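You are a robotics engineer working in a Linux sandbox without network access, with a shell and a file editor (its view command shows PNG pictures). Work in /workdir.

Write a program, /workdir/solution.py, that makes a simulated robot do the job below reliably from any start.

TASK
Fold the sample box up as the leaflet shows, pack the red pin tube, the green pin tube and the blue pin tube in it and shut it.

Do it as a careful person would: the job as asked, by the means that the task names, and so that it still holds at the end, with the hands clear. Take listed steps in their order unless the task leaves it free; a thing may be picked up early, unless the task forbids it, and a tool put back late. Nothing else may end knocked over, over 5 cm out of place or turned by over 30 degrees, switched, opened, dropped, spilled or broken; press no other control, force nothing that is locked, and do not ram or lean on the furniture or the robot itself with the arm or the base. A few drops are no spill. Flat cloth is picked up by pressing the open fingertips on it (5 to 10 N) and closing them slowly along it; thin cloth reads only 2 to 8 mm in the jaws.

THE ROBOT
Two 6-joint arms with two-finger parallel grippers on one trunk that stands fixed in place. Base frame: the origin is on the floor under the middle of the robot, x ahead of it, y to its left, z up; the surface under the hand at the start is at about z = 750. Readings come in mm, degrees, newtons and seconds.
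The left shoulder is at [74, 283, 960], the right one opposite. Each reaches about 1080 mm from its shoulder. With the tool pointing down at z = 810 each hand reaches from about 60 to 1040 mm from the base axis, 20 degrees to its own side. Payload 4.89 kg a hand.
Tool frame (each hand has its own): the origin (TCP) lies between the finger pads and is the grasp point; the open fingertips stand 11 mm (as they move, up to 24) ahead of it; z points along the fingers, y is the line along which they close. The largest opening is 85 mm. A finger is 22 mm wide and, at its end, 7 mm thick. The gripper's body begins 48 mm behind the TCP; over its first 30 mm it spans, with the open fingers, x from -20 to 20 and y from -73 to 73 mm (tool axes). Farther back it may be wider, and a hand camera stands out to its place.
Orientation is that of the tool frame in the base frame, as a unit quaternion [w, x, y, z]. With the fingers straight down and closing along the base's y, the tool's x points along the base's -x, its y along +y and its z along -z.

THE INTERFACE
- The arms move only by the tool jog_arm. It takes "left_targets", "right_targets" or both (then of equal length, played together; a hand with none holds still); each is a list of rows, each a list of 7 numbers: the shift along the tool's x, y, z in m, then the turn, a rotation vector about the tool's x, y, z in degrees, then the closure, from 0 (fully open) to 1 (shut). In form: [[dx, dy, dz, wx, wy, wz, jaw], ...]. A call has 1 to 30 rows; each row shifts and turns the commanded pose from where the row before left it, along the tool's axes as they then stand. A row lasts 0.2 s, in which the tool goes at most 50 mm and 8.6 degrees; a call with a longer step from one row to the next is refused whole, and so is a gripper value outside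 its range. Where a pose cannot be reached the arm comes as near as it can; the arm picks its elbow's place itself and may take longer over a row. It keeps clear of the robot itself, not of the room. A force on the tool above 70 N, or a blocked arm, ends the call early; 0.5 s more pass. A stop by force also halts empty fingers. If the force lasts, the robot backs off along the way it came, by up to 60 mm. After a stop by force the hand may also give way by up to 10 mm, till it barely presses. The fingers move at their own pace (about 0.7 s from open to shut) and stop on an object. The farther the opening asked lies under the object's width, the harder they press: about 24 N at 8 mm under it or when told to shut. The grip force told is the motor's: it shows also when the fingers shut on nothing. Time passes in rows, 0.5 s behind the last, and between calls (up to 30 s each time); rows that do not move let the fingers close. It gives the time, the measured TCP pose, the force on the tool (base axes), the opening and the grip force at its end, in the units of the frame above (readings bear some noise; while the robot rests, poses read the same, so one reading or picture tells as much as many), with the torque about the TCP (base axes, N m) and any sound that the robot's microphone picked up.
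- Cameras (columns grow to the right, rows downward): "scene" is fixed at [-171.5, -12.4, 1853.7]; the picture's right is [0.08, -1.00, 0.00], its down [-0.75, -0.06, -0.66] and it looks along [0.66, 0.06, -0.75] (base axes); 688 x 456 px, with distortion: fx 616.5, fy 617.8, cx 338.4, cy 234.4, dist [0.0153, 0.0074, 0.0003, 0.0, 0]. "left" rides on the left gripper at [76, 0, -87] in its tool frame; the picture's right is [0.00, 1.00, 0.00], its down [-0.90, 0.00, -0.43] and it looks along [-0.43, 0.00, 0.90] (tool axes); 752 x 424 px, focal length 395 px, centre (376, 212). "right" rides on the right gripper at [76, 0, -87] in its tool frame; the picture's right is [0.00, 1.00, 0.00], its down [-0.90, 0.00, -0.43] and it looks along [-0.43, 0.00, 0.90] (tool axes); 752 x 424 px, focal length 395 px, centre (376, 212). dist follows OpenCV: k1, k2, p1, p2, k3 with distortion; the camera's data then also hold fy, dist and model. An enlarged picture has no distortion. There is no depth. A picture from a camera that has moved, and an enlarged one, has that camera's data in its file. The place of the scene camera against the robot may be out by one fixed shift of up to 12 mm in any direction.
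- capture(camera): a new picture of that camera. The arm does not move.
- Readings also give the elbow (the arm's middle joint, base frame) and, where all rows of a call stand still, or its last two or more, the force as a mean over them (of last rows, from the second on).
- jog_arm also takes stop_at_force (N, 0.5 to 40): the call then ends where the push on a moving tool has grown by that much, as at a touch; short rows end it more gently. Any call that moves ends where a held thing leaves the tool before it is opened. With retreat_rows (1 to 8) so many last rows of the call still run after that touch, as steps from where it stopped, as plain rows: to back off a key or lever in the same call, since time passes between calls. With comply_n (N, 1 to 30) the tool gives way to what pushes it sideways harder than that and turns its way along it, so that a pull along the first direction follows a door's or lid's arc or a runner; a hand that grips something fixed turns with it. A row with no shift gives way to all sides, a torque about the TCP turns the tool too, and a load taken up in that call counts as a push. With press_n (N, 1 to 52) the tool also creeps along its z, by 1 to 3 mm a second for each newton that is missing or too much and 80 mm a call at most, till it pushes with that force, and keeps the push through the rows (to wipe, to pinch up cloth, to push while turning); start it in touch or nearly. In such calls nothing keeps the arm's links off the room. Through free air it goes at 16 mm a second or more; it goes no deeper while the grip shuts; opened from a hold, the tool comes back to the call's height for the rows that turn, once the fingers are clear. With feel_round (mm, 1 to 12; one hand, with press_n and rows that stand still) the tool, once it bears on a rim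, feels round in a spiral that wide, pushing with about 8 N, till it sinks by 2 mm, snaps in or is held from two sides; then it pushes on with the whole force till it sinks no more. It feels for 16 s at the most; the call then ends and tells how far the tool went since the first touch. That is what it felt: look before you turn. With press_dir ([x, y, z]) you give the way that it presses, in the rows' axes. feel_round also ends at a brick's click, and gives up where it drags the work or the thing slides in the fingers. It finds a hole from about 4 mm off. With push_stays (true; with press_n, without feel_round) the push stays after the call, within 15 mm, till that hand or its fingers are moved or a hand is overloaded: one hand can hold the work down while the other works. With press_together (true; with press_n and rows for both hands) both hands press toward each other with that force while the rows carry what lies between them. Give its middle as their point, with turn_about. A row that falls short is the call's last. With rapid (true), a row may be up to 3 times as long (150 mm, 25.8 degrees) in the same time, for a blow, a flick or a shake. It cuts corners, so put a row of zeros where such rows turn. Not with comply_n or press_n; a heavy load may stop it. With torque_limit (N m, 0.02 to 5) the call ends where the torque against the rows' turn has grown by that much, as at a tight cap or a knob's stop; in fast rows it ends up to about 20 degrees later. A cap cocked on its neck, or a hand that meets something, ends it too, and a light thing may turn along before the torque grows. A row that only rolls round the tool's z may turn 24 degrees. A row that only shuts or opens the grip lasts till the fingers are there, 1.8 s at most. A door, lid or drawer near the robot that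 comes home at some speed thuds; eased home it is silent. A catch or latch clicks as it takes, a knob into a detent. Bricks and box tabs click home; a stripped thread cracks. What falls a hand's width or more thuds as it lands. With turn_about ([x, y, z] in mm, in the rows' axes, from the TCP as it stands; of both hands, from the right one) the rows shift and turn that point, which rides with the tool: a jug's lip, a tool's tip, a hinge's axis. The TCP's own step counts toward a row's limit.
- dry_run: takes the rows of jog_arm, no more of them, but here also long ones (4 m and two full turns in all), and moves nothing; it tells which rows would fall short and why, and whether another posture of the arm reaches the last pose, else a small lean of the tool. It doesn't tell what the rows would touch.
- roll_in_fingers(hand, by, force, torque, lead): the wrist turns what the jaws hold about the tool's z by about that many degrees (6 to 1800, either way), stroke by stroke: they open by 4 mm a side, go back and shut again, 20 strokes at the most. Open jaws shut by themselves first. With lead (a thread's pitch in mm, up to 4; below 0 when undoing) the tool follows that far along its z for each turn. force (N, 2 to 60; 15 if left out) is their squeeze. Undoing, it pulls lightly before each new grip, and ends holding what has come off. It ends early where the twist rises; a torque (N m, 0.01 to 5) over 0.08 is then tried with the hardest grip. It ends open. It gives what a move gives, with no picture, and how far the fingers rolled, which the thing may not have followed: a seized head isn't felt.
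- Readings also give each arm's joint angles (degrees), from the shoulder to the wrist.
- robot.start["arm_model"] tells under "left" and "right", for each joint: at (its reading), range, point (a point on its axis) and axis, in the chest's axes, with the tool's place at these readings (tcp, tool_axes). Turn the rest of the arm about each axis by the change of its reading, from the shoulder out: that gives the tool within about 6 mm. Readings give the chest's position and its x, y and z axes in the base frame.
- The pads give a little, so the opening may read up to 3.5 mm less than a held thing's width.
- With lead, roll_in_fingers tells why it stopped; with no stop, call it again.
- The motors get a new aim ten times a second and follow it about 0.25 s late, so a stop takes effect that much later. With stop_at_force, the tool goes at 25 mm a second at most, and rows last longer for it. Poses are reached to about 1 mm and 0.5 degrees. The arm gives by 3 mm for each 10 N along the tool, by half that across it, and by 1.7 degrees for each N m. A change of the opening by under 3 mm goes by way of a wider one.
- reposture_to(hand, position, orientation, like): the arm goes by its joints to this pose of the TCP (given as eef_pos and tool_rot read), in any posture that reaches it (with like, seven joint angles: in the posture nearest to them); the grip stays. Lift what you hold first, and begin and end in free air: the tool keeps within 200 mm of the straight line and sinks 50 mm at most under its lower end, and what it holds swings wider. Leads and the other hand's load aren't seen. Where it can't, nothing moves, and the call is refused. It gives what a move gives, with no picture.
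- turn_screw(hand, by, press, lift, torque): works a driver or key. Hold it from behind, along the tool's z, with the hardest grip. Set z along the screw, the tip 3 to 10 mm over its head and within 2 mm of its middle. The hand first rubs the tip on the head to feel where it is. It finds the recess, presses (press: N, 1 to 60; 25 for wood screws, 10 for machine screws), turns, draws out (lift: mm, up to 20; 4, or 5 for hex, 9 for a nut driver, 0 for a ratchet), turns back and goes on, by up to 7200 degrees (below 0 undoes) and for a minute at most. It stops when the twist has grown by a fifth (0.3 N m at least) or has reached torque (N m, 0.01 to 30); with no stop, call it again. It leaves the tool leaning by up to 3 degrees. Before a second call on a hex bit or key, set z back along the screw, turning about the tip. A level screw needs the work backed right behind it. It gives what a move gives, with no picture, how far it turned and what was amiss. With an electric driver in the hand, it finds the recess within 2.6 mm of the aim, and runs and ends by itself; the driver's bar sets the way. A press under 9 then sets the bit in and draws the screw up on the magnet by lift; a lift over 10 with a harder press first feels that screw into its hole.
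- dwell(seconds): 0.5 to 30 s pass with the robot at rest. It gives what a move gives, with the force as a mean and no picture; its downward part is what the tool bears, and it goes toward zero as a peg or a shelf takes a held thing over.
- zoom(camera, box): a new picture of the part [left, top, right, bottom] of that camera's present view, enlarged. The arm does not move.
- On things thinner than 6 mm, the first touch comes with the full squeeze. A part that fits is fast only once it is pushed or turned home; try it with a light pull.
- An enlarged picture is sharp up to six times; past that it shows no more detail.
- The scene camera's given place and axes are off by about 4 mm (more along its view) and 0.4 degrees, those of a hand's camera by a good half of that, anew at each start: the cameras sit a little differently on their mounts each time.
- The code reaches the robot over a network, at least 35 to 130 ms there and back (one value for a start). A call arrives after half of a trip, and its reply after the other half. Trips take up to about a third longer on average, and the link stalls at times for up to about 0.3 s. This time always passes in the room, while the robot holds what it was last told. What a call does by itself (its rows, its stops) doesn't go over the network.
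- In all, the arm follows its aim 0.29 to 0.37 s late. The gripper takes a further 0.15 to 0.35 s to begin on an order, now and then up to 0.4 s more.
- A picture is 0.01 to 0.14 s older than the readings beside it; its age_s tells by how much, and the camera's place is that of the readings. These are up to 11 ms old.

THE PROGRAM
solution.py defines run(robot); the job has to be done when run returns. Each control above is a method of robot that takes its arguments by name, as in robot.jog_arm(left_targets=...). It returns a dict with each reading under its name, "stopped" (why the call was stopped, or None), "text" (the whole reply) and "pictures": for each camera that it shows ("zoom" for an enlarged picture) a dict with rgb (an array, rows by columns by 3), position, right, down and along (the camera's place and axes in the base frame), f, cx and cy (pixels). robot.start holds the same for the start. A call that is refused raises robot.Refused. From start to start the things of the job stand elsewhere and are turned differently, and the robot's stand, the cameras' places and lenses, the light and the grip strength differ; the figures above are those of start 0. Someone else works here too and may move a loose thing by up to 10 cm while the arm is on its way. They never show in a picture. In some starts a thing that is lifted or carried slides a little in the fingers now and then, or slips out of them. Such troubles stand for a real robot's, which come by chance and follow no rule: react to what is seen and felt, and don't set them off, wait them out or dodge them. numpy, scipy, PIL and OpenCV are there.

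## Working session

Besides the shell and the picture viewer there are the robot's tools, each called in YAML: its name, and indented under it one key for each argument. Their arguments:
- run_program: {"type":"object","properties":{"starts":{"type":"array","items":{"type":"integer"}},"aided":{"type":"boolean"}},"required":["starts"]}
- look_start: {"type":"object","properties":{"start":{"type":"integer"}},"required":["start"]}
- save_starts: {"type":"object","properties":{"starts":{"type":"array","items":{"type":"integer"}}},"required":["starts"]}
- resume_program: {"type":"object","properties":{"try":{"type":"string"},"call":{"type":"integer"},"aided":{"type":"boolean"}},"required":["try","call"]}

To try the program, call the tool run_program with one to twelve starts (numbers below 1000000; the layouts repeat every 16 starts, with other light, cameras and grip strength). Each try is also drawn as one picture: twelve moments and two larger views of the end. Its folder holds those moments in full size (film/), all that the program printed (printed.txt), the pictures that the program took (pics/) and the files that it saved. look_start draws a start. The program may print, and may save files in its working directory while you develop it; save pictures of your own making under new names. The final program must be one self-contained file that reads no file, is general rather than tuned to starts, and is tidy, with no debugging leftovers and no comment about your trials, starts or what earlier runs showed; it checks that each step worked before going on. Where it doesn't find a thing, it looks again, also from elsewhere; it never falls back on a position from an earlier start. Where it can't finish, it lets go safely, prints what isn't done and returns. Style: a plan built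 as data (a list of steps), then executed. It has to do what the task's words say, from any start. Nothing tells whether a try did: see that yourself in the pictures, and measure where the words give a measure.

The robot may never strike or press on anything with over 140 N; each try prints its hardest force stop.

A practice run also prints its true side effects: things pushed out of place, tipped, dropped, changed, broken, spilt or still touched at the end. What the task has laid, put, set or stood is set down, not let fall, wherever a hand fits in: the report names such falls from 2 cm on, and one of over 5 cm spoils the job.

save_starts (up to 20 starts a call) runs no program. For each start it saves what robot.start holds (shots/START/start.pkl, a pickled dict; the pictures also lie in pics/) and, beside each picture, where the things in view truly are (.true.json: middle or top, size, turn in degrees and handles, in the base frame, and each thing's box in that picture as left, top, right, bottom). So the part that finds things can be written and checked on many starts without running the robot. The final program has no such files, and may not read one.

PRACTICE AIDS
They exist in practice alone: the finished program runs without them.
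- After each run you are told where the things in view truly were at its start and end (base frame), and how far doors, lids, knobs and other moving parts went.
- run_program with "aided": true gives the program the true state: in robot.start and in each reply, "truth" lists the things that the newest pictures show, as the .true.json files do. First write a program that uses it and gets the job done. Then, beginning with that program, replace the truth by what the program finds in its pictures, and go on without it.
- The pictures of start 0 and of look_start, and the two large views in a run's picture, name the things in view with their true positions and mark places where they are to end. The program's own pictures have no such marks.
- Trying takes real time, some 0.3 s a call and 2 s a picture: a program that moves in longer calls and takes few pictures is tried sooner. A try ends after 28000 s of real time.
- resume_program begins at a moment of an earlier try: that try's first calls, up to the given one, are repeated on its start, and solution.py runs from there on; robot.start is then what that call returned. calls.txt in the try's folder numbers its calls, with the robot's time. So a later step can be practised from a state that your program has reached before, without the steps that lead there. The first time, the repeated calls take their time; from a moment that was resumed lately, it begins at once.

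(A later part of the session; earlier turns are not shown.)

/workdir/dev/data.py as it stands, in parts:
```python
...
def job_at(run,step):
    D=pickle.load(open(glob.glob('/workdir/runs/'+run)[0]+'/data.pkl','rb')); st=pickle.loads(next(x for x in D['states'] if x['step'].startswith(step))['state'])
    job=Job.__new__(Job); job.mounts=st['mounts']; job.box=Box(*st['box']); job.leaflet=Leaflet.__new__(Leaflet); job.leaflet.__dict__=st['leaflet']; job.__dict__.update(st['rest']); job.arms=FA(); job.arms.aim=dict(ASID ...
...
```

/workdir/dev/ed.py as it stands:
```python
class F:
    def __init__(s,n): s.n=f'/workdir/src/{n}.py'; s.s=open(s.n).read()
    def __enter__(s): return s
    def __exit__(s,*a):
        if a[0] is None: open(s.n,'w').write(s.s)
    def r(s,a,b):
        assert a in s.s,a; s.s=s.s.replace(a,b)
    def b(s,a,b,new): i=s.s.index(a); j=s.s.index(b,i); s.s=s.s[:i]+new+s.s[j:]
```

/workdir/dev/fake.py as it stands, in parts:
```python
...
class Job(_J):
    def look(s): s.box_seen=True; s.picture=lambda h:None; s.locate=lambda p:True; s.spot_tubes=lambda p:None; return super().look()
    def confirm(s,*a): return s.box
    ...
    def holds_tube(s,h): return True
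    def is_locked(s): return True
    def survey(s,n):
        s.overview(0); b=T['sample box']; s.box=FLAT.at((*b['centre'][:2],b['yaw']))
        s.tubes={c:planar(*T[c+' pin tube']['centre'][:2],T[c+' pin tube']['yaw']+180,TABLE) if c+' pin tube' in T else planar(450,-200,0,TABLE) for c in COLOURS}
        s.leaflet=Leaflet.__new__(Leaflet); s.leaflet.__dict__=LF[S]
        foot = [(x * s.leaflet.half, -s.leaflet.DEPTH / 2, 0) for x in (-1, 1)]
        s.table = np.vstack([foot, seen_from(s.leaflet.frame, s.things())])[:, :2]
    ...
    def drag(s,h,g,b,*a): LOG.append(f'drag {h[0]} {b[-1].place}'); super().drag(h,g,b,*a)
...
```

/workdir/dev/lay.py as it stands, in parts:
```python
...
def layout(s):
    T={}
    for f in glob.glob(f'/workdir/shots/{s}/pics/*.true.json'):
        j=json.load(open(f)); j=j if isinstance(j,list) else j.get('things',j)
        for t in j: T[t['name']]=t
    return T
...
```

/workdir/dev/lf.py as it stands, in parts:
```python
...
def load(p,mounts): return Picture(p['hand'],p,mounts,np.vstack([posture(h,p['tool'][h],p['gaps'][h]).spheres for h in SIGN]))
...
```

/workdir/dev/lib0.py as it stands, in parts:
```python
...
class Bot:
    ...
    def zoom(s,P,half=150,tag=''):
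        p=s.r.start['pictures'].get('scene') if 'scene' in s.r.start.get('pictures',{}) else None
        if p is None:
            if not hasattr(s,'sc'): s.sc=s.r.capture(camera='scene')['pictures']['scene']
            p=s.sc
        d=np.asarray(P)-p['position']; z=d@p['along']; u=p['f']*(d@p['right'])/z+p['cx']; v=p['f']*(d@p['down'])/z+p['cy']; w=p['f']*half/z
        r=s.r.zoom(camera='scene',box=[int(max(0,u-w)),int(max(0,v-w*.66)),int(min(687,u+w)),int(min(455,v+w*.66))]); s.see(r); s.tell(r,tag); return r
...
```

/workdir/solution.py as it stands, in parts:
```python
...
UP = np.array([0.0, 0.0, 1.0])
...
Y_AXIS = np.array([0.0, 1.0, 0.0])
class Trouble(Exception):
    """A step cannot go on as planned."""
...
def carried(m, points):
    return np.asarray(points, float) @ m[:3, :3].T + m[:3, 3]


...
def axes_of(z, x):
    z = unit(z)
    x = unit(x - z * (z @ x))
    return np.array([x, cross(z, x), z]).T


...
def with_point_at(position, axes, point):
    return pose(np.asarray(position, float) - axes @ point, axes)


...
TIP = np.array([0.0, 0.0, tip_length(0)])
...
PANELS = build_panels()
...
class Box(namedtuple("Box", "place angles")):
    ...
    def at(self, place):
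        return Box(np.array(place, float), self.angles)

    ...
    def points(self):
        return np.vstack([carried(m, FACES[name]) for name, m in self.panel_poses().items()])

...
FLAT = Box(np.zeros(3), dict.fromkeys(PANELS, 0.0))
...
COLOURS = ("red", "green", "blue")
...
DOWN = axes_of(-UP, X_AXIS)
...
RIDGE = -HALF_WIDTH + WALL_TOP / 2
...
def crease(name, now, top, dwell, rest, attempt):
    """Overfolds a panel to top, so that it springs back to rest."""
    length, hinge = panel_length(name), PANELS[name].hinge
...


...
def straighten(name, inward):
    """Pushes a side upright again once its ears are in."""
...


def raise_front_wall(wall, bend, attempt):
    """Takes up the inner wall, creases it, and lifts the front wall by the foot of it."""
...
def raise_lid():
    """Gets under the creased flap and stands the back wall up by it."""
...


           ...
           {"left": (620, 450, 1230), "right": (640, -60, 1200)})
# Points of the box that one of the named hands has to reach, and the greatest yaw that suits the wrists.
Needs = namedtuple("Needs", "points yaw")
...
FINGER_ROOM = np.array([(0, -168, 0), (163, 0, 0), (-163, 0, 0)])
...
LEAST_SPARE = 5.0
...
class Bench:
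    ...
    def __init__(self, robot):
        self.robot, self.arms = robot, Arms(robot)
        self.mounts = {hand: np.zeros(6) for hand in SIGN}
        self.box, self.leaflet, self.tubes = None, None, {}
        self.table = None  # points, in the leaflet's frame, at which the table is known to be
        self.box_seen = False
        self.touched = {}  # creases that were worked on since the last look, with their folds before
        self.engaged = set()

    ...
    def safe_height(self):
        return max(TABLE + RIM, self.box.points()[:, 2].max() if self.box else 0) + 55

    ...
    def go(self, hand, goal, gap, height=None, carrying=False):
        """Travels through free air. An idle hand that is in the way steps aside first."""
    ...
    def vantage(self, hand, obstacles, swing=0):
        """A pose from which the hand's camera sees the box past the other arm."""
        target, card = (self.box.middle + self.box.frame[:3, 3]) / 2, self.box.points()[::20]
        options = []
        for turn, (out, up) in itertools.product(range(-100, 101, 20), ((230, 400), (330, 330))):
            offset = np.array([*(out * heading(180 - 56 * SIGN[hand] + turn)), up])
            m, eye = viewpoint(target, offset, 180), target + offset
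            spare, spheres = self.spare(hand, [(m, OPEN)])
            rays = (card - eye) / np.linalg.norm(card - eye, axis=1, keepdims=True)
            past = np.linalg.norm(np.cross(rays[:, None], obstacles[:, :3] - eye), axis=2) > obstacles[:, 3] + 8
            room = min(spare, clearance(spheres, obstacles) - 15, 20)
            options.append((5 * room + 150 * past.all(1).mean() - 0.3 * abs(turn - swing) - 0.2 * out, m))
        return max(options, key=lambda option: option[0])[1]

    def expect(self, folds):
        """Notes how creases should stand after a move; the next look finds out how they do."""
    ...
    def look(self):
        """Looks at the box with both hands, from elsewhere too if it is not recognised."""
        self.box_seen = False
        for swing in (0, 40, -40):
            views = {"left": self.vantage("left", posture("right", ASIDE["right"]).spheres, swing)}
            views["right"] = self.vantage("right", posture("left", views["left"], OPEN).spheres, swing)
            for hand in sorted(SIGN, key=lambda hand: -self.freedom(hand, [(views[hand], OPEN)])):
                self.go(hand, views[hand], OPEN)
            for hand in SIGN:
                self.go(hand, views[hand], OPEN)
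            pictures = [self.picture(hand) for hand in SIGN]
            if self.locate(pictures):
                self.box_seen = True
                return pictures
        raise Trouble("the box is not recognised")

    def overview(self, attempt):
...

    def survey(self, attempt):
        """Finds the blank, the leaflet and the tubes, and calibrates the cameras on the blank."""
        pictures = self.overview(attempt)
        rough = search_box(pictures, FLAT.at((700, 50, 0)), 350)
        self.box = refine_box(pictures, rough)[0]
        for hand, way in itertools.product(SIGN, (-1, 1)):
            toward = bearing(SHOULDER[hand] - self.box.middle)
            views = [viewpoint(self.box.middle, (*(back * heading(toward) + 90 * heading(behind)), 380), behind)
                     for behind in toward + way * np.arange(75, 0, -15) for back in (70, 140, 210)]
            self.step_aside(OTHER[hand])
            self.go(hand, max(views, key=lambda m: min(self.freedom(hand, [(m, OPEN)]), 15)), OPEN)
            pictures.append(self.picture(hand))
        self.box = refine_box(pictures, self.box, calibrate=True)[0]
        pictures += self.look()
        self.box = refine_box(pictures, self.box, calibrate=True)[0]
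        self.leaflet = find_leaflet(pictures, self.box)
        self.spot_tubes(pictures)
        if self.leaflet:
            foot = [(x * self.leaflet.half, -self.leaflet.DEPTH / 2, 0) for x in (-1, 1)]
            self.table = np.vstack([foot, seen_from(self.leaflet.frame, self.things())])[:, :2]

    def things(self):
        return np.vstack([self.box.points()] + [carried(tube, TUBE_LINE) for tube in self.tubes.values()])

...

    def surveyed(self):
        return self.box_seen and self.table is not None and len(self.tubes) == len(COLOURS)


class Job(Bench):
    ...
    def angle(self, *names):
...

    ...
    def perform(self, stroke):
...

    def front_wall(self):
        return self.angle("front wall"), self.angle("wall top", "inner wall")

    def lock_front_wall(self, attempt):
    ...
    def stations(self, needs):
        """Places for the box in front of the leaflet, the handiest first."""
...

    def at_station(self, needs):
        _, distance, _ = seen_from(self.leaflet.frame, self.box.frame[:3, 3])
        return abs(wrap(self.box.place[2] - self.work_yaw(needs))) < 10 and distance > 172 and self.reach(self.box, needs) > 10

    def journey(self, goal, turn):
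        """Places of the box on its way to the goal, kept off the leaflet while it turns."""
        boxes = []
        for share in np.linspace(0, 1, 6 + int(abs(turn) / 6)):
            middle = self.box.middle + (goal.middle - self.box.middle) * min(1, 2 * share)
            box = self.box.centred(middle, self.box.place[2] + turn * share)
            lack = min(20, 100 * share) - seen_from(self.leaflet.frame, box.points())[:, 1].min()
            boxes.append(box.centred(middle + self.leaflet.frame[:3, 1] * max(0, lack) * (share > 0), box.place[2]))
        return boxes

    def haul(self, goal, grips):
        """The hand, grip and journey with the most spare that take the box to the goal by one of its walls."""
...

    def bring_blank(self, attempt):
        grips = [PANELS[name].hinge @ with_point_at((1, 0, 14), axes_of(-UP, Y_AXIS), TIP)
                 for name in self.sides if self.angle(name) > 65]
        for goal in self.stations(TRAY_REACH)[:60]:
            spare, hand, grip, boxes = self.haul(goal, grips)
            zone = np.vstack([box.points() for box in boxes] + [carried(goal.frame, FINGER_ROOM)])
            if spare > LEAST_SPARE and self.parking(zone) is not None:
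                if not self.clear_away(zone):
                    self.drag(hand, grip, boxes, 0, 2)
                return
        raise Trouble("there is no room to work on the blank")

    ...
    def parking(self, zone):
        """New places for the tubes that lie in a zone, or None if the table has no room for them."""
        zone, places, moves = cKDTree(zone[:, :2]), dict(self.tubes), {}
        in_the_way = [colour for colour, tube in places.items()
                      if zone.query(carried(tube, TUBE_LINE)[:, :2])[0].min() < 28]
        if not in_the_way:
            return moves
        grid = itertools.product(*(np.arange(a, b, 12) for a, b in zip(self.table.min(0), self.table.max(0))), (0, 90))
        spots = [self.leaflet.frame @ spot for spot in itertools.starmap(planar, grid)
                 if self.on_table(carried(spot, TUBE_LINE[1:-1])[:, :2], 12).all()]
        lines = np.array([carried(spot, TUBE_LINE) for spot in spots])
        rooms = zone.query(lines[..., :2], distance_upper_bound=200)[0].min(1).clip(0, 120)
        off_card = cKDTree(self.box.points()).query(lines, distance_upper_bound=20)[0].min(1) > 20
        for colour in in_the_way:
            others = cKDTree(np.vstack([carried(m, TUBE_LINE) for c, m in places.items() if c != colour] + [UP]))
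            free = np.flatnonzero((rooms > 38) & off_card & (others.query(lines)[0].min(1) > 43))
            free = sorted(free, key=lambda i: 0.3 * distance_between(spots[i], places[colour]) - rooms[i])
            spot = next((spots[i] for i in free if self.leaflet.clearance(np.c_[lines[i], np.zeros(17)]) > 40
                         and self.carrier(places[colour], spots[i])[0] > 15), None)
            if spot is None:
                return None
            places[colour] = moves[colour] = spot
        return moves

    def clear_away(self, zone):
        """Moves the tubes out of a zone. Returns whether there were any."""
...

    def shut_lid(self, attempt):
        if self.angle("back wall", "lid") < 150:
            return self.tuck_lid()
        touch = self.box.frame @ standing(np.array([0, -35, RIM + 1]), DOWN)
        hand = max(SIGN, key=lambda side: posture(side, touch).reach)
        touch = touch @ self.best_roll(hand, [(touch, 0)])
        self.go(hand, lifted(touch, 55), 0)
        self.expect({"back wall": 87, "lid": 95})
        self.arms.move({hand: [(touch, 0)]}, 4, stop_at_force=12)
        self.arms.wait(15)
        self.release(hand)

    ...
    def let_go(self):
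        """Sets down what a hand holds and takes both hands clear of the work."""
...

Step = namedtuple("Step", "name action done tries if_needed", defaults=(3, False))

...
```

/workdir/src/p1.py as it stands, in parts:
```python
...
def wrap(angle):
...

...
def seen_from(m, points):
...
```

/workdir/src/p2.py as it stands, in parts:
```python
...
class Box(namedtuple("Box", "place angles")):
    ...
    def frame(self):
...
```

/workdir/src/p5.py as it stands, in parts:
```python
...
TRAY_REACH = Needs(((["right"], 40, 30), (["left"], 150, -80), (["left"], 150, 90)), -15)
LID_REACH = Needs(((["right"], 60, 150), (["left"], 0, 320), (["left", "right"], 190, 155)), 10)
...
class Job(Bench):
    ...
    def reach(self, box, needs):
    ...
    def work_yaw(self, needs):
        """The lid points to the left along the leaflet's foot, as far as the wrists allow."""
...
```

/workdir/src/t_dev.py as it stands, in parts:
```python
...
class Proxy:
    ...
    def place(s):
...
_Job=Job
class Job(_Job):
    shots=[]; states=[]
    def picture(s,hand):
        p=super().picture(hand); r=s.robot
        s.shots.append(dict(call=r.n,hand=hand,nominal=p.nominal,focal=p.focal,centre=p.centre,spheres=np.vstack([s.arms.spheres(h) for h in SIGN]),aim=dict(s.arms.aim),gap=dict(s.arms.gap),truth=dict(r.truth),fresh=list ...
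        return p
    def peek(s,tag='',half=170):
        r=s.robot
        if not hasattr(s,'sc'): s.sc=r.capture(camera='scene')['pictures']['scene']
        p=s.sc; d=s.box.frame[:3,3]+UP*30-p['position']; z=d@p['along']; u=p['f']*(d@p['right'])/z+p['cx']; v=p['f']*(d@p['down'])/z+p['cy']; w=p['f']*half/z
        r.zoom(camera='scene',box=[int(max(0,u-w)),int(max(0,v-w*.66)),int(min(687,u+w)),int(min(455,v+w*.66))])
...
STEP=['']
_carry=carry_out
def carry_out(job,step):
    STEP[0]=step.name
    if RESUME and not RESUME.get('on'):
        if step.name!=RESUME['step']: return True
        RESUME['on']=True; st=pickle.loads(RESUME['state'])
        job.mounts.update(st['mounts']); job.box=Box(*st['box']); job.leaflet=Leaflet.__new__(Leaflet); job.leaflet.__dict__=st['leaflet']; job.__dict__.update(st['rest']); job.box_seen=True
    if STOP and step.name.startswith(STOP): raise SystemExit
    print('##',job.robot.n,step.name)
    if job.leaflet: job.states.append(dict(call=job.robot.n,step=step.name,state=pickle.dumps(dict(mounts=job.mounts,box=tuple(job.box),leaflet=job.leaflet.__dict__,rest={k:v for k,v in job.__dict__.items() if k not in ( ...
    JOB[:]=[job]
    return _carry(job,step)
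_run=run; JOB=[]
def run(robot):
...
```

```bash
cd /workdir/dev; cat > c4.py <<'E'
import pickle,glob,numpy as np
n=0
for d in sorted(glob.glob('/workdir/runs/0*')):
    try: D=pickle.load(open(d+'/data.pkl','rb')); S=D['shots']
    except Exception as e: continue
    last={}; out=[]
    if not S or not S[0].get('truth'): continue
    n+=1
    for s in S:
        for k in ['sample box']+[c+' pin tube' for c in ('red','green','blue')]:
            if k in s['fresh']:
                p=np.array(s['truth'][k]['centre'])
                if k in last:
                    dd=np.linalg.norm(p-last[k][0]); steps={x['step'].split()[0] for x in S if last[k][1]<x['call']<=s['call']}
                    if dd>12 and not steps&({'lay','bring'} if k=='sample box' else {'lay','bring','pack','push'}): out.append((k[:5],round(dd),s['step'][:18]))
                last[k]=(p,s['call'])
    if out: print(d[-12:],out)
print(n)
E
python3 c4.py | cut -c1-200; grep -il "someone\|slid\|slip" ../runs/05*/*.txt | head
```

```text
s/037_start6 [('sampl', 38, 'roll the front wal')]
s/041_start7 [('sampl', 45, 'lock the front wal')]
s/042_start7 [('sampl', 47, 'lock the front wal')]
s/050_start2 [('sampl', 1178, 'roll the front wal')]
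s/050_start4 [('blue ', 148, 'fold up the first ')]
/051_start12 [('sampl', 20, 'pack the red pin t'), ('sampl', 23, 'pack the green pin'), ('sampl', 13, 'pack the green pin')]
s/051_start4 [('blue ', 109, 'fold up the first ')]
s/051_start9 [('sampl', 24, 'roll the front wal')]
/052_start12 [('sampl', 48, 'roll the front wal'), ('sampl', 26, 'roll the front wal')]
/053_start14 [('sampl', 40, 'shut the lid with '), ('red p', 63, 'shut the lid with '), ('green', 55, 'shut the lid with '), ('blue ', 40, 'shut the lid with '), ('sampl', 32, 'shut the lid with '), (
/054_start20 [('blue ', 112, 'fold up the first ')]
58
```

```bash
cd /workdir/dev; cat > c5.py <<'E'
import glob,re,numpy as np
from lay import layout
for d in sorted(glob.glob('/workdir/runs/05[0-5]*')):
    S=int(d.split('start')[1])%16; T=layout(S); t=open(d+'/log.txt').read(); out=[]
    for c in ('red','green','blue'):
        m=re.search(r'tube \d+ '+c+r' \[([^\]]*)\]',t)
        if m and c+' pin tube' in T:
            e=np.linalg.norm(np.array(m[1].split(),float)[:2]-T[c+' pin tube']['centre'][:2])
            if e>5: out.append((c,round(e)))
    m=re.search(r'look \d+ t\d+ True \[([^\]]*)\]',t)
    e=np.linalg.norm(np.array(m[1].split(),float)[:2]-T['sample box']['centre'][:2])
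    if e>5: out.append(('box',round(e)))
    if out: print(d[-12:],out)
E
python3 c5.py; ./f 050_start2 "roll the front" | head -20
```

```text
/052_start12 [('red', 268), ('green', 226), ('blue', 87), ('box', 171)]

## 231 roll the front wall over the ears and lock its tabs
 cast 13 right [-25 46 6] lean 120 40
 look 250 t722 [696.1 114 -0.8] FW57 WT6 IW65 cpu4.2 err [0.1 1 0.2] FW51(+6) WT17(-11) IW72(-7)
 cast 13 right [-25 46 6] lean 120 40
 look 270 t785 [698.1 115.3 -0.4] FW57 WT6 IW65 cpu3.3 err [-0.9 1.3 -0.4] FW52(+6) WT14(-8) IW72(-7)(+5)
 cast 13 right [-25 46 6] lean 120 40
 ! 280 stopped in row 5 (right hand): the held thing left the tool; the commanded pose is now the measured one [[-1.8, -1.4, 5], [0.1, -1.2,
 > 283 left hand out of reach, approached as far as the arm can: row 29 (row 29: the arm would meet the other arm; short by 31 mm and 3 degr
 > 284 left hand out of reach, approached as far as the arm can: row 1 (row 1: the arm would meet the other arm; short by 32 mm and 3 degree
 > 285 left hand out of reach, approached as far as the arm can: row 1 (row 1: the arm would meet the other arm; short by 4 mm and 0 degrees
roll the front wall over the ears and lock its tabs: the left hand found nothing to press on
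 > 287 left hand out of reach, approached as far as the arm can: row 3 (row 3: the arm would meet the other arm; short by 4 mm and 0 degrees
 > 292 heard: thud, thud
 look 296 t860 False [698.7 115.5 -0.4] FW90 WT90 IW90 cpu6.5 err [41.7 95.5 27.6] 
 look 301 t873 False [698.7 115.5 -0.4] FW90 WT90 IW90 cpu6.9 err [41.7 95.5 27.6] 
 look 306 t888 False [698.7 115.5 -0.4] FW90 WT90 IW90 cpu7.5 err [41.7 95.5 27.6] 
roll the front wall over the ears and lock its tabs: the box is not recognised
 cast 12 right [-25 46 6] lean 120 40
roll the front wall over the ears and lock its tabs: the box is not where it was
```

```bash
cd /workdir; ls pics | head; ls runs/001*/pics runs/002*/pics 2>/dev/null | head -30
```

```text
--
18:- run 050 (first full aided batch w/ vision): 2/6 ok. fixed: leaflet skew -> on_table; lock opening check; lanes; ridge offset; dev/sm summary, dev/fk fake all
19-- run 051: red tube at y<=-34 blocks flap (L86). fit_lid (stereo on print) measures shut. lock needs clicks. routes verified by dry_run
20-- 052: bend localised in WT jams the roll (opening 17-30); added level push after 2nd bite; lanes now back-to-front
runs/002_start9/pics:
000_left.json
000_left.png
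000_right.json
000_right.png
000_scene.json
000_scene.png
001_zoom.json
001_zoom.png
002_zoom.json
002_zoom.png
003_zoom.json
003_zoom.png
004_zoom.json
004_zoom.png
005_zoom.json
005_zoom.png
006_zoom.json
006_zoom.png
007_zoom.json
007_zoom.png
```

```bash
cd /workdir; python3 -c "
import cv2,glob,numpy as np
fs=sorted(glob.glob('runs/002_start9/pics/*zoom.png')); print(len(fs))
ims=[cv2.resize(cv2.imread(f),(500,330)) for f in fs[:9]]
while len(ims)%3: ims.append(ims[0]*0)
cv2.imwrite('dev/v.png',np.vstack([np.hstack(ims[i:i+3]) for i in range(0,len(ims),3)]))"
```

```text
7
```

View /workdir/dev/v.png

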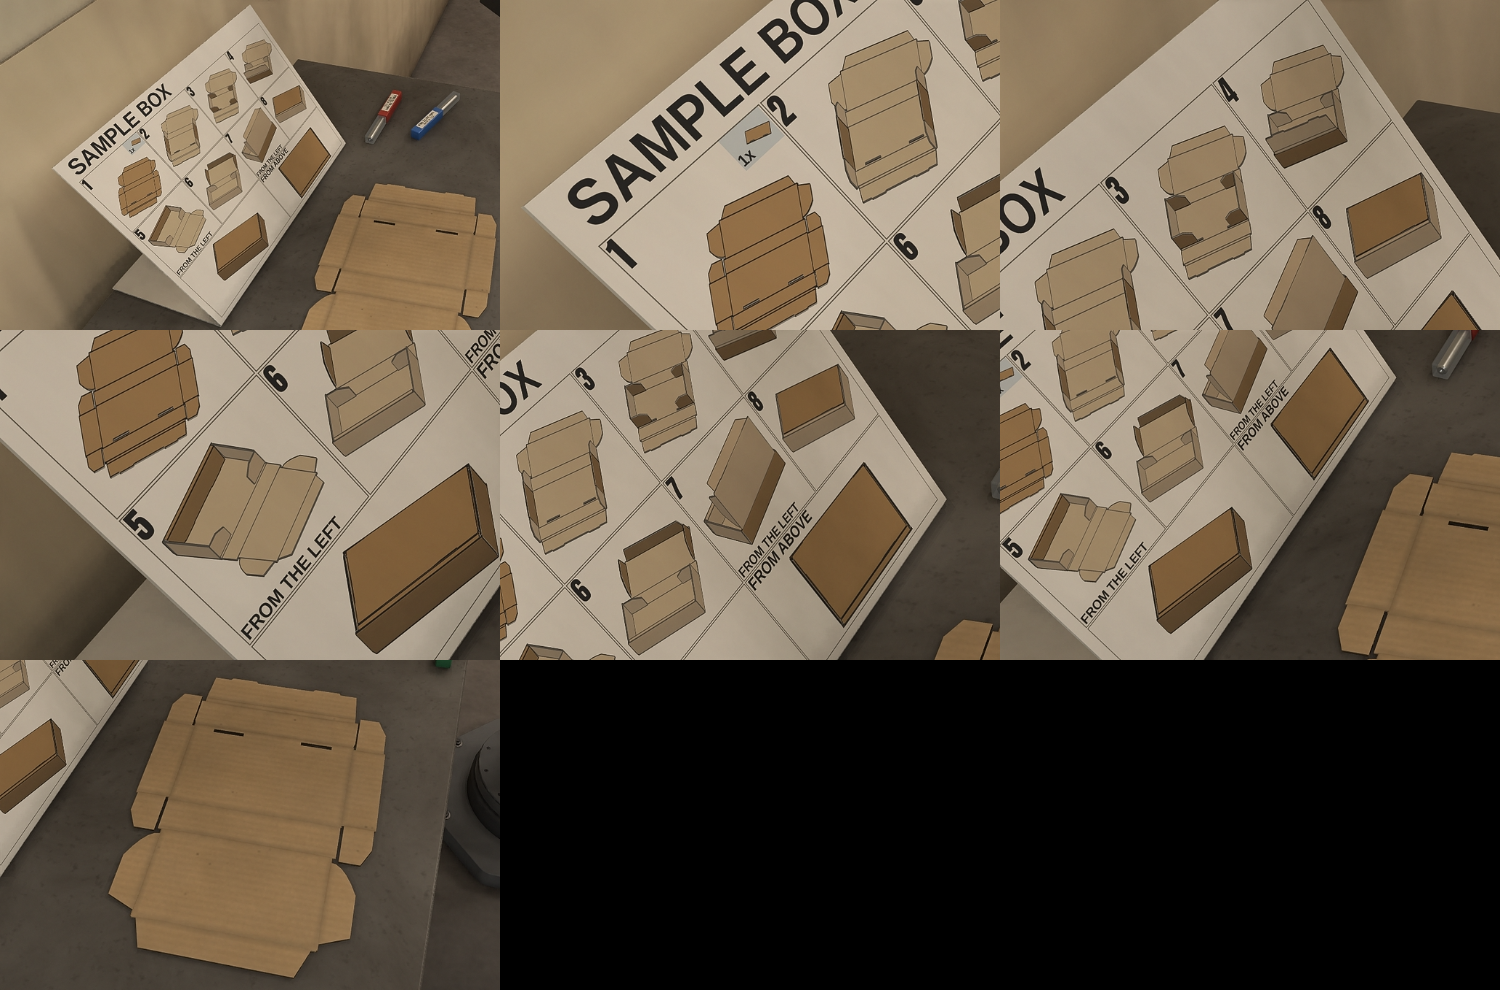

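```bash
cd /workdir/dev; cat > c6.py <<'E'
exec(open('data.py').read())
for d in sorted(glob.glob('/workdir/runs/05[45]*')):
    run=os.path.basename(d); D=pickle.load(open(d+'/data.pkl','rb')); R={'T':[],'L':[]}
    for st in D['states']:
        n=st['step']; k='T' if n.startswith(('fold up the second','fold in','straighten','stand','roll','pack','push')) else 'L' if n.endswith(('wing','flap','inside','raise the lid')) else None
        if not k: continue
        job=job_at(run,n); needs=TRAY_REACH if k=='T' else LID_REACH
        R[k].append((-abs(wrap(job.box.place[2]-job.work_yaw(needs))),seen_from(job.leaflet.frame, job.box.frame[:3, 3])[1],job.reach(job.box,needs)))
    print(run,*[(k,np.round(v[0]).tolist(),np.min(v,0).round().tolist()) for k,v in R.items() if v])
E
python3 c6.py | sed 's/\.0//g'
```

```text
054_start13 ('T', [-0, 243, 53], [-1, 237, 42]) ('L', [-0, 241, 51], [-0, 237, 48])
054_start17 ('T', [-0, 261, 54], [-1, 254, 45]) ('L', [-1, 280, 56], [-1, 275, 51])
054_start18 ('T', [-0, 321, 48], [-0, 313, 41]) ('L', [-1, 321, 41], [-1, 315, 36])
054_start20 ('T', [-0, 319, 54], [-0, 312, 47]) ('L', [-0, 239, 50], [-1, 230, 46])
054_start23 ('T', [-0, 258, 49], [-1, 253, 40]) ('L', [-0, 279, 50], [-0, 274, 45])
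054_start24 ('T', [-0, 318, 50], [-1, 313, 43]) ('L', [-0, 259, 50], [-0, 256, 48])
054_start26 ('T', [-0, 260, 52], [-1, 253, 44]) ('L', [-0, 280, 50], [-0, 277, 48])
054_start27 ('T', [-0, 239, 60], [-0, 234, 48])
054_start28 ('T', [-0, 322, 54], [-1, 316, 45]) ('L', [-0, 261, 56], [-0, 258, 53])
054_start30 ('T', [-0, 342, 58], [-0, 333, 48]) ('L', [-1, 341, 57], [-1, 336, 54])
054_start31 ('T', [-0, 275, 51], [-0, 268, 43]) ('L', [-0, 300, 50], [-0, 291, 47])
054_start32 ('T', [-0, 261, 62], [-0, 256, 55]) ('L', [-0, 260, 51], [-1, 256, 47])
055_start35 ('T', [-0, 240, 51], [-0, 236, 41]) ('L', [-0, 240, 48], [-0, 235, 47])
055_start37 ('T', [-2, 213, 31], [-3, 208, 22]) ('L', [-0, 240, 58], [-1, 236, 56])
055_start38 ('T', [-0, 300, 50], [-0, 293, 40]) ('L', [-0, 260, 51], [-0, 256, 48])
055_start39 ('T', [-0, 258, 51], [-1, 250, 40]) ('L', [-0, 280, 51], [-1, 273, 44])
055_start40 ('T', [-0, 320, 50], [-1, 313, 40]) ('L', [-0, 260, 46], [-1, 255, 43])
055_start41 ('T', [-0, 262, 57], [-1, 256, 45]) ('L', [-0, 240, 57], [-0, 236, 54])
055_start42 ('T', [-0, 258, 46], [-0, 251, 35]) ('L', [-0, 280, 48], [-0, 276, 45])
055_start43 ('T', [-0, 239, 64], [-1, 234, 58]) ('L', [-0, 241, 52], [-0, 236, 50])
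055_start45 ('T', [-0, 242, 53], [-1, 241, 43]) ('L', [-0, 240, 50], [-0, 234, 48])
055_start46 ('T', [-0, 340, 52], [-0, 334, 48]) ('L', [-0, 340, 53], [-0, 335, 50])
055_start47 ('T', [-0, 261, 51], [-0, 250, 39]) ('L', [-0, 281, 51], [-0, 277, 47])
055_start49 ('T', [-0, 261, 54], [-1, 256, 47]) ('L', [-0, 241, 50], [-0, 238, 49])
```

```bash
cd /workdir/dev; cat > /tmp/e.py <<'E'
exec(open('ed.py').read())
with F('p5') as f:
    f.r('''# Points of the box that one''','''WORKSPACE_MIDDLE, WORKSPACE_RADIUS = (700, 50), 350
# Points of the box that one''')
    f.r('''        self.box, self.leaflet, self.tubes = None, None, {}
''','''        self.box, self.leaflet, self.tubes = FLAT.at((*WORKSPACE_MIDDLE, 0)), None, {}
''')
    f.r('''        self.box_seen = False
        self.touched''','''        self.surveyed = False
        self.touched''')
    f.r("self.box.points()[:, 2].max() if self.box else 0)","self.box.points()[:, 2].max())")
    f.r('''        self.box_seen = False
        for swing''','''        for swing''')
    f.r('''                self.box_seen = True
''','')
    f.r("FLAT.at((700, 50, 0)), 350)","FLAT.at((*WORKSPACE_MIDDLE, 0)), WORKSPACE_RADIUS)")
    f.r('''self.things())])[:, :2]
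''','''self.things())])[:, :2]
            self.surveyed = len(self.tubes) == len(COLOURS)
''')
    f.b('\n    def surveyed(self)','\n\nclass Job','')
    f.b('    def at_station(','    def journey','''    def at_station(self, needs):
        _, distance, _ = seen_from(self.leaflet.frame, self.box.frame[:3, 3])
        skew = wrap(self.box.place[2] - self.work_yaw(needs))
        return abs(skew) < 10 and distance > 172 and self.reach(self.box, needs) > 10

''')
    f.b('    def bring_blank(','    # tubes\n','''    def bring(self, needs, attempt):
        """Lays aside the tubes that are in the way or, if there are none, drags the box to a station by a wall."""
        if self.is_locked():
            gap, lift, grips = 7, 0, [with_point_at((0, RIDGE, 27), DOWN, TIP)]
        else:
            astride_side = with_point_at((1, 0, 14), axes_of(-UP, Y_AXIS), TIP)
            gap, lift, grips = 0, 2, [PANELS[name].hinge @ astride_side for name in self.sides if self.angle(name) > 65]
        for goal in self.stations(needs)[:60]:
            spare, hand, grip, boxes = self.haul(goal, grips)
            if spare < LEAST_SPARE:
                continue
            zone = np.vstack([box.points() for box in boxes] + [carried(goal.frame, FINGER_ROOM)])
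            if self.parking(zone) is not None:
                if not self.clear_away(zone):
                    self.drag(hand, grip, boxes, gap, lift)
                return
        raise Trouble("there is no room to work on the box")

''')
    f.r("        return max(options, key=lambda option: option[0])\n\n    def drag","        return max(options, key=lambda option: option[0], default=(-np.inf, None, None, None))\n\n    def drag")
    f.r('''        zone, places, moves = cKDTree(zone[:, :2]), dict(self.tubes), {}
''','''        zone, moves = cKDTree(zone[:, :2]), {}
        places = {colour: tube for colour, tube in self.tubes.items() if colour not in self.packed}
''')
    i=f.s.index('Step = namedtuple')
    f.s=f.s[:i]+'''# ---------------------------------------------------------------- the plan

# The action is given the number of its attempt. It is repeated, with a fresh look each time, until done() holds.
# The setup is another step, which has to hold before each attempt.
Step = namedtuple("Step", "name action done setup tries", defaults=(None, 4))


def build_plan(job):
    def folded(name, least):
        return lambda: job.angle(name) >= least

    def station(part, needs):
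        return Step(f"bring the {part} within reach of both hands", partial(job.bring, needs),
                    partial(job.at_station, needs), tries=6)

    def side(index, which, setup):
        return Step(f"fold up the {which} side", partial(job.fold_side, index),
                    lambda: job.angle(job.sides[index]) >= 76, setup)

    def packing(colour):
        return [Step(f"pack the {colour} pin tube", partial(job.pack, colour), partial(job.is_packed, colour), tray, 6),
                Step(f"push the {colour} pin tube to the front", partial(job.close_up, colour),
                     partial(job.is_in_lane, colour))]

    tray, lid = station("tray", TRAY_REACH), station("lid", LID_REACH)
    ears = [name for name in PANELS if name.endswith("ear")]
    return [
        Step("find the blank, the leaflet and the tubes", job.survey, lambda: job.surveyed),
        Step("feel how far the table reaches", job.feel_table, lambda: bool(job.stations(TRAY_REACH))),
        side(0, "first", None),
        side(1, "second", tray),
        *(Step(f"fold in the {name}", partial(job.fold_ear, name), folded(name, 65), tray) for name in ears),
        *(Step(f"straighten the {name}", partial(job.straighten_side, name), folded(name, 76), tray)
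          for name in job.sides),
        Step("stand the front wall up", job.stand_front_wall, folded("front wall", 20), tray),
        Step("roll the front wall over the ears and lock its tabs", job.lock_front_wall, job.is_locked, tray, 6),
        *(step for colour in COLOURS for step in packing(colour)),
        *(Step(f"push in the {name}", partial(job.tuck_ear, name), folded(name, 86)) for name in ears if "back" in name),
        *(Step(f"fold up the {name}", partial(job.fold_on_lid, name, 180, 1, 95), folded(name, 88), lid, 5)
          for name in ("left wing", "right wing")),
        Step("fold up the flap", partial(job.fold_on_lid, "flap", 108, 0, 52), folded("flap", 42), lid, 5),
        Step("raise the lid", lambda attempt: job.perform(raise_lid()), folded("back wall", 25), lid),
        Step("shut the lid with its wings and flap inside", job.shut_lid, job.is_shut)]


def guarded(job, step, action):
    """Runs an action. Returns whether it ended without trouble; if not, the hands have let go."""
    try:
        action()
    except (Trouble, job.robot.Refused) as trouble:
        print(f"{step.name}: {trouble}")
        job.let_go()
        return False
    return True


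def carry_out(job, step):
    for attempt in range(step.tries):
        if step.setup and not (step.setup.done() or carry_out(job, step.setup)):
            return False
        guarded(job, step, partial(step.action, attempt))
        seen = guarded(job, step, job.look) or guarded(job, step, job.look)
        if seen and step.done():
            return True
        if job.surveyed and not seen:
            return False
    return False


def run(robot):
    job = Job(robot)
    plan = build_plan(job)
    while plan and carry_out(job, plan[0]):
        print("done:", plan.pop(0).name)
    for step in plan:
        print("not done:", step.name)
    job.let_go()
'''
    f.r('''    def front_wall(self):
        return self.angle("front wall"), self.angle("wall top", "inner wall")
''','''    def straighten_side(self, name, attempt):
        self.perform(straighten(name, 2 + attempt))

    def front_wall(self):
        return self.angle("front wall"), self.angle("wall top", "inner wall")

    def stand_front_wall(self, attempt):
        self.perform(raise_front_wall(*self.front_wall(), attempt))
''')
    f.r('''    def shut_lid(self''','''    def fold_on_lid(self, name, top, dwell, rest, attempt):
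        """Folds a wing or the flap, farther and longer if it has sprung back too far before."""
        more = attempt * (self.angle(name) > rest / 2)
        self.perform(crease(name, self.angle(name), min(180, top + 10 * more), dwell + 3 * more, rest, attempt))

    def shut_lid(self''')
s=open('../src/t_dev.py').read()
s=s.replace("; job.box_seen=True","; job.surveyed=True")
s=s.replace("    return _carry(job,step)\n","    try: return _carry(job,step)\n    finally:\n        STEP[0]=outer\n        if step.name.startswith('bring'): print('##',job.robot.n,outer)\n").replace("    STEP[0]=step.name\n","    outer=STEP[0]; STEP[0]=step.name\n")
open('../src/t_dev.py','w').write(s)
s=open('fake.py').read()
s=s.replace("s.box_seen=True; ","").replace("s.overview(0); b=","s.surveyed=True; s.overview(0); b=").replace("def is_locked(s): return True","def is_locked(s): return sum(s.front_wall())>250")
open('fake.py','w').write(s)
E
python3 /tmp/e.py; ./mk final; python3 -m pyflakes ../solution.py; python3 -m pycodestyle --max-line-length=120 ../solution.py | head; awk 'length>120{print FILENAME": "FNR": "length}' ../src/p?.py; ./fk | cut -c1-200
```

```text
../src/p5.py: 732: 121
0 T-380 T40 T-520 L50 None-inf L50 pr drag l [682 132 -50] R50 R45 L42 L19 L35 L50 R50 R50 <<stand the front wall up [52 -2]>> R32 ridge-88/21 pr pr pl drag l [591  31 -50] L46 R46 L42 L36 L42  | t104
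1 T-261 T40 T-401 L50 None-inf L50 pr pr drag l [690 123 -47] R50 R45 L42 L17 L35 L50 R50 R50 R32 ridge-88/21 pr pr pl drag l [589  55 -47] L46 R45 L42 L36 L42  | t1051 n359 cpu22
2 T-294 T154 T-459 L50 R50 L50 pr drag l [696 103 -15] L36 R40 L42 R18 L30 L50 R43 R50 R30 ridge-88/21 pr pr pr drag l [698 -32   0] L46 L39 L42 L36 L42  | t1064 n362 cpu22
3 T-185 T-325 R50 L50 R50 pr pr drag l [635 193 -49] R50 R45 L42 L23 L35 L50 R50 R50 R32 ridge-88/21 pr pr pl drag l [544 114 -49] L46 R46 L42 L36 L42  | t1047 n355 cpu21
4 T-312 T103 T-452 R50 None-inf pr R50 pr drag l [686 134 -46] R50 R45 L42 L16 L35 L50 R50 R50 R32 ridge-88/21 pr pr pl drag l [613 -49 -46] L46 R46 L42 L36 L42  | t1085 n362 cpu22
5 T-233 T40 T-373 L50 R45 L50 R45 R45 L42 L17 L35 L50 R50 R50 R32 ridge-88/21 pr pl pl drag l [575  60 -44] L46 R46 L42 L36 L42  | t985 n327 cpu21
6 T-344 T154 T-484 L50 R50 L50 pr drag l [681 127 -45] R50 R45 L42 R15 L35 L50 R50 R50 R32 ridge-88/21 pr pr pr drag l [607 -32 -45] L46 R46 L42 L36 L42  | t1066 n355 cpu22
7 T-289 T116 T-454 L50 R50 L50 pr pr drag l [687 120 -45] R50 R45 L42 R15 L35 L50 R50 R50 R32 ridge-88/21 pr pr pr drag l [588  49 -45] L46 R45 L42 L36 L42  | t1075 n363 cpu26
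8 T-302 T167 T-442 L44 None-inf L44 pr pr drag l [686 138 -47] R50 R45 L42 L17 L35 L50 R50 R50 R32 ridge-88/21 pr pr pl drag l [606 -19 -47] L46 R46 L42 L36 L42  | t1071 n360 cpu18
10 T-287 T40 T-427 None-inf L46 L46 pr pr drag l [691 124 -44] L50 R45 L42 R15 L35 L50 R50 R50 R32 ridge-88/21 pr pr pr drag l [594  51 -44] L46 L43 L42 L36 L42  | t1078 n362 cpu18
11 T-317 T40 T-457 L50 L37 L50 drag l [631 186 -51] R50 R45 L42 L24 L35 L50 R50 R50 R32 ridge-88/21 pr pr pr drag l [538 111 -51] L46 R46 L42 L36 L42  | t998 n333 cpu19
12 T-323 T39 T-463 R50 None-inf R50 pr pr pr drag l [635  11 -43] R50 R45 L42 R18 L35 L50 R50 R50 R32 ridge-88/21 pr pr pr drag l [ 631 -110  -43] L46 R46 L42 L36 L42  | t1090 n374 cpu23
13 T-321 T39 T-461 L50 None-inf L50 pr drag l [669 144 -45] R50 R45 L42 L17 L35 L50 R50 R50 R32 ridge-88/21 pr pr pr drag l [584  59 -45] L46 R44 L42 L36 L42  | t1037 n350 cpu22
14 T-319 T154 T-459 L50 R50 L50 pr drag l [668 126 -15] L41 R44 L42 R18 L33 L50 R46 R50 R31 ridge-88/21 pr pr pr drag l [675 -24   2] L46 L39 L42 L36 L42  | t1057 n362 cpu22
15 T-314 T103 T-454 None-inf R50 R50 pr drag l [687 110 315] L50 R45 L42 R15 L35 L50 R50 R50 R32 ridge-88/21 pr pr pr drag l [595 -11 315] L46 R46 L42 L36 L42  | t1047 n350 cpu23
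python3.13: No module named pyflakes
python3.13: No module named pycodestyle
```

```bash
cd /workdir/dev; cat > /tmp/e.py <<'E'
exec(open('ed.py').read())
with F('p5') as f:
    f.r('''folded(name, 86)) for name in ears if "back" in name),''','''folded(name, 86))
          for name in ears if "back" in name),''')
E
python3 /tmp/e.py; ./mk
```

```text
(no output)
```

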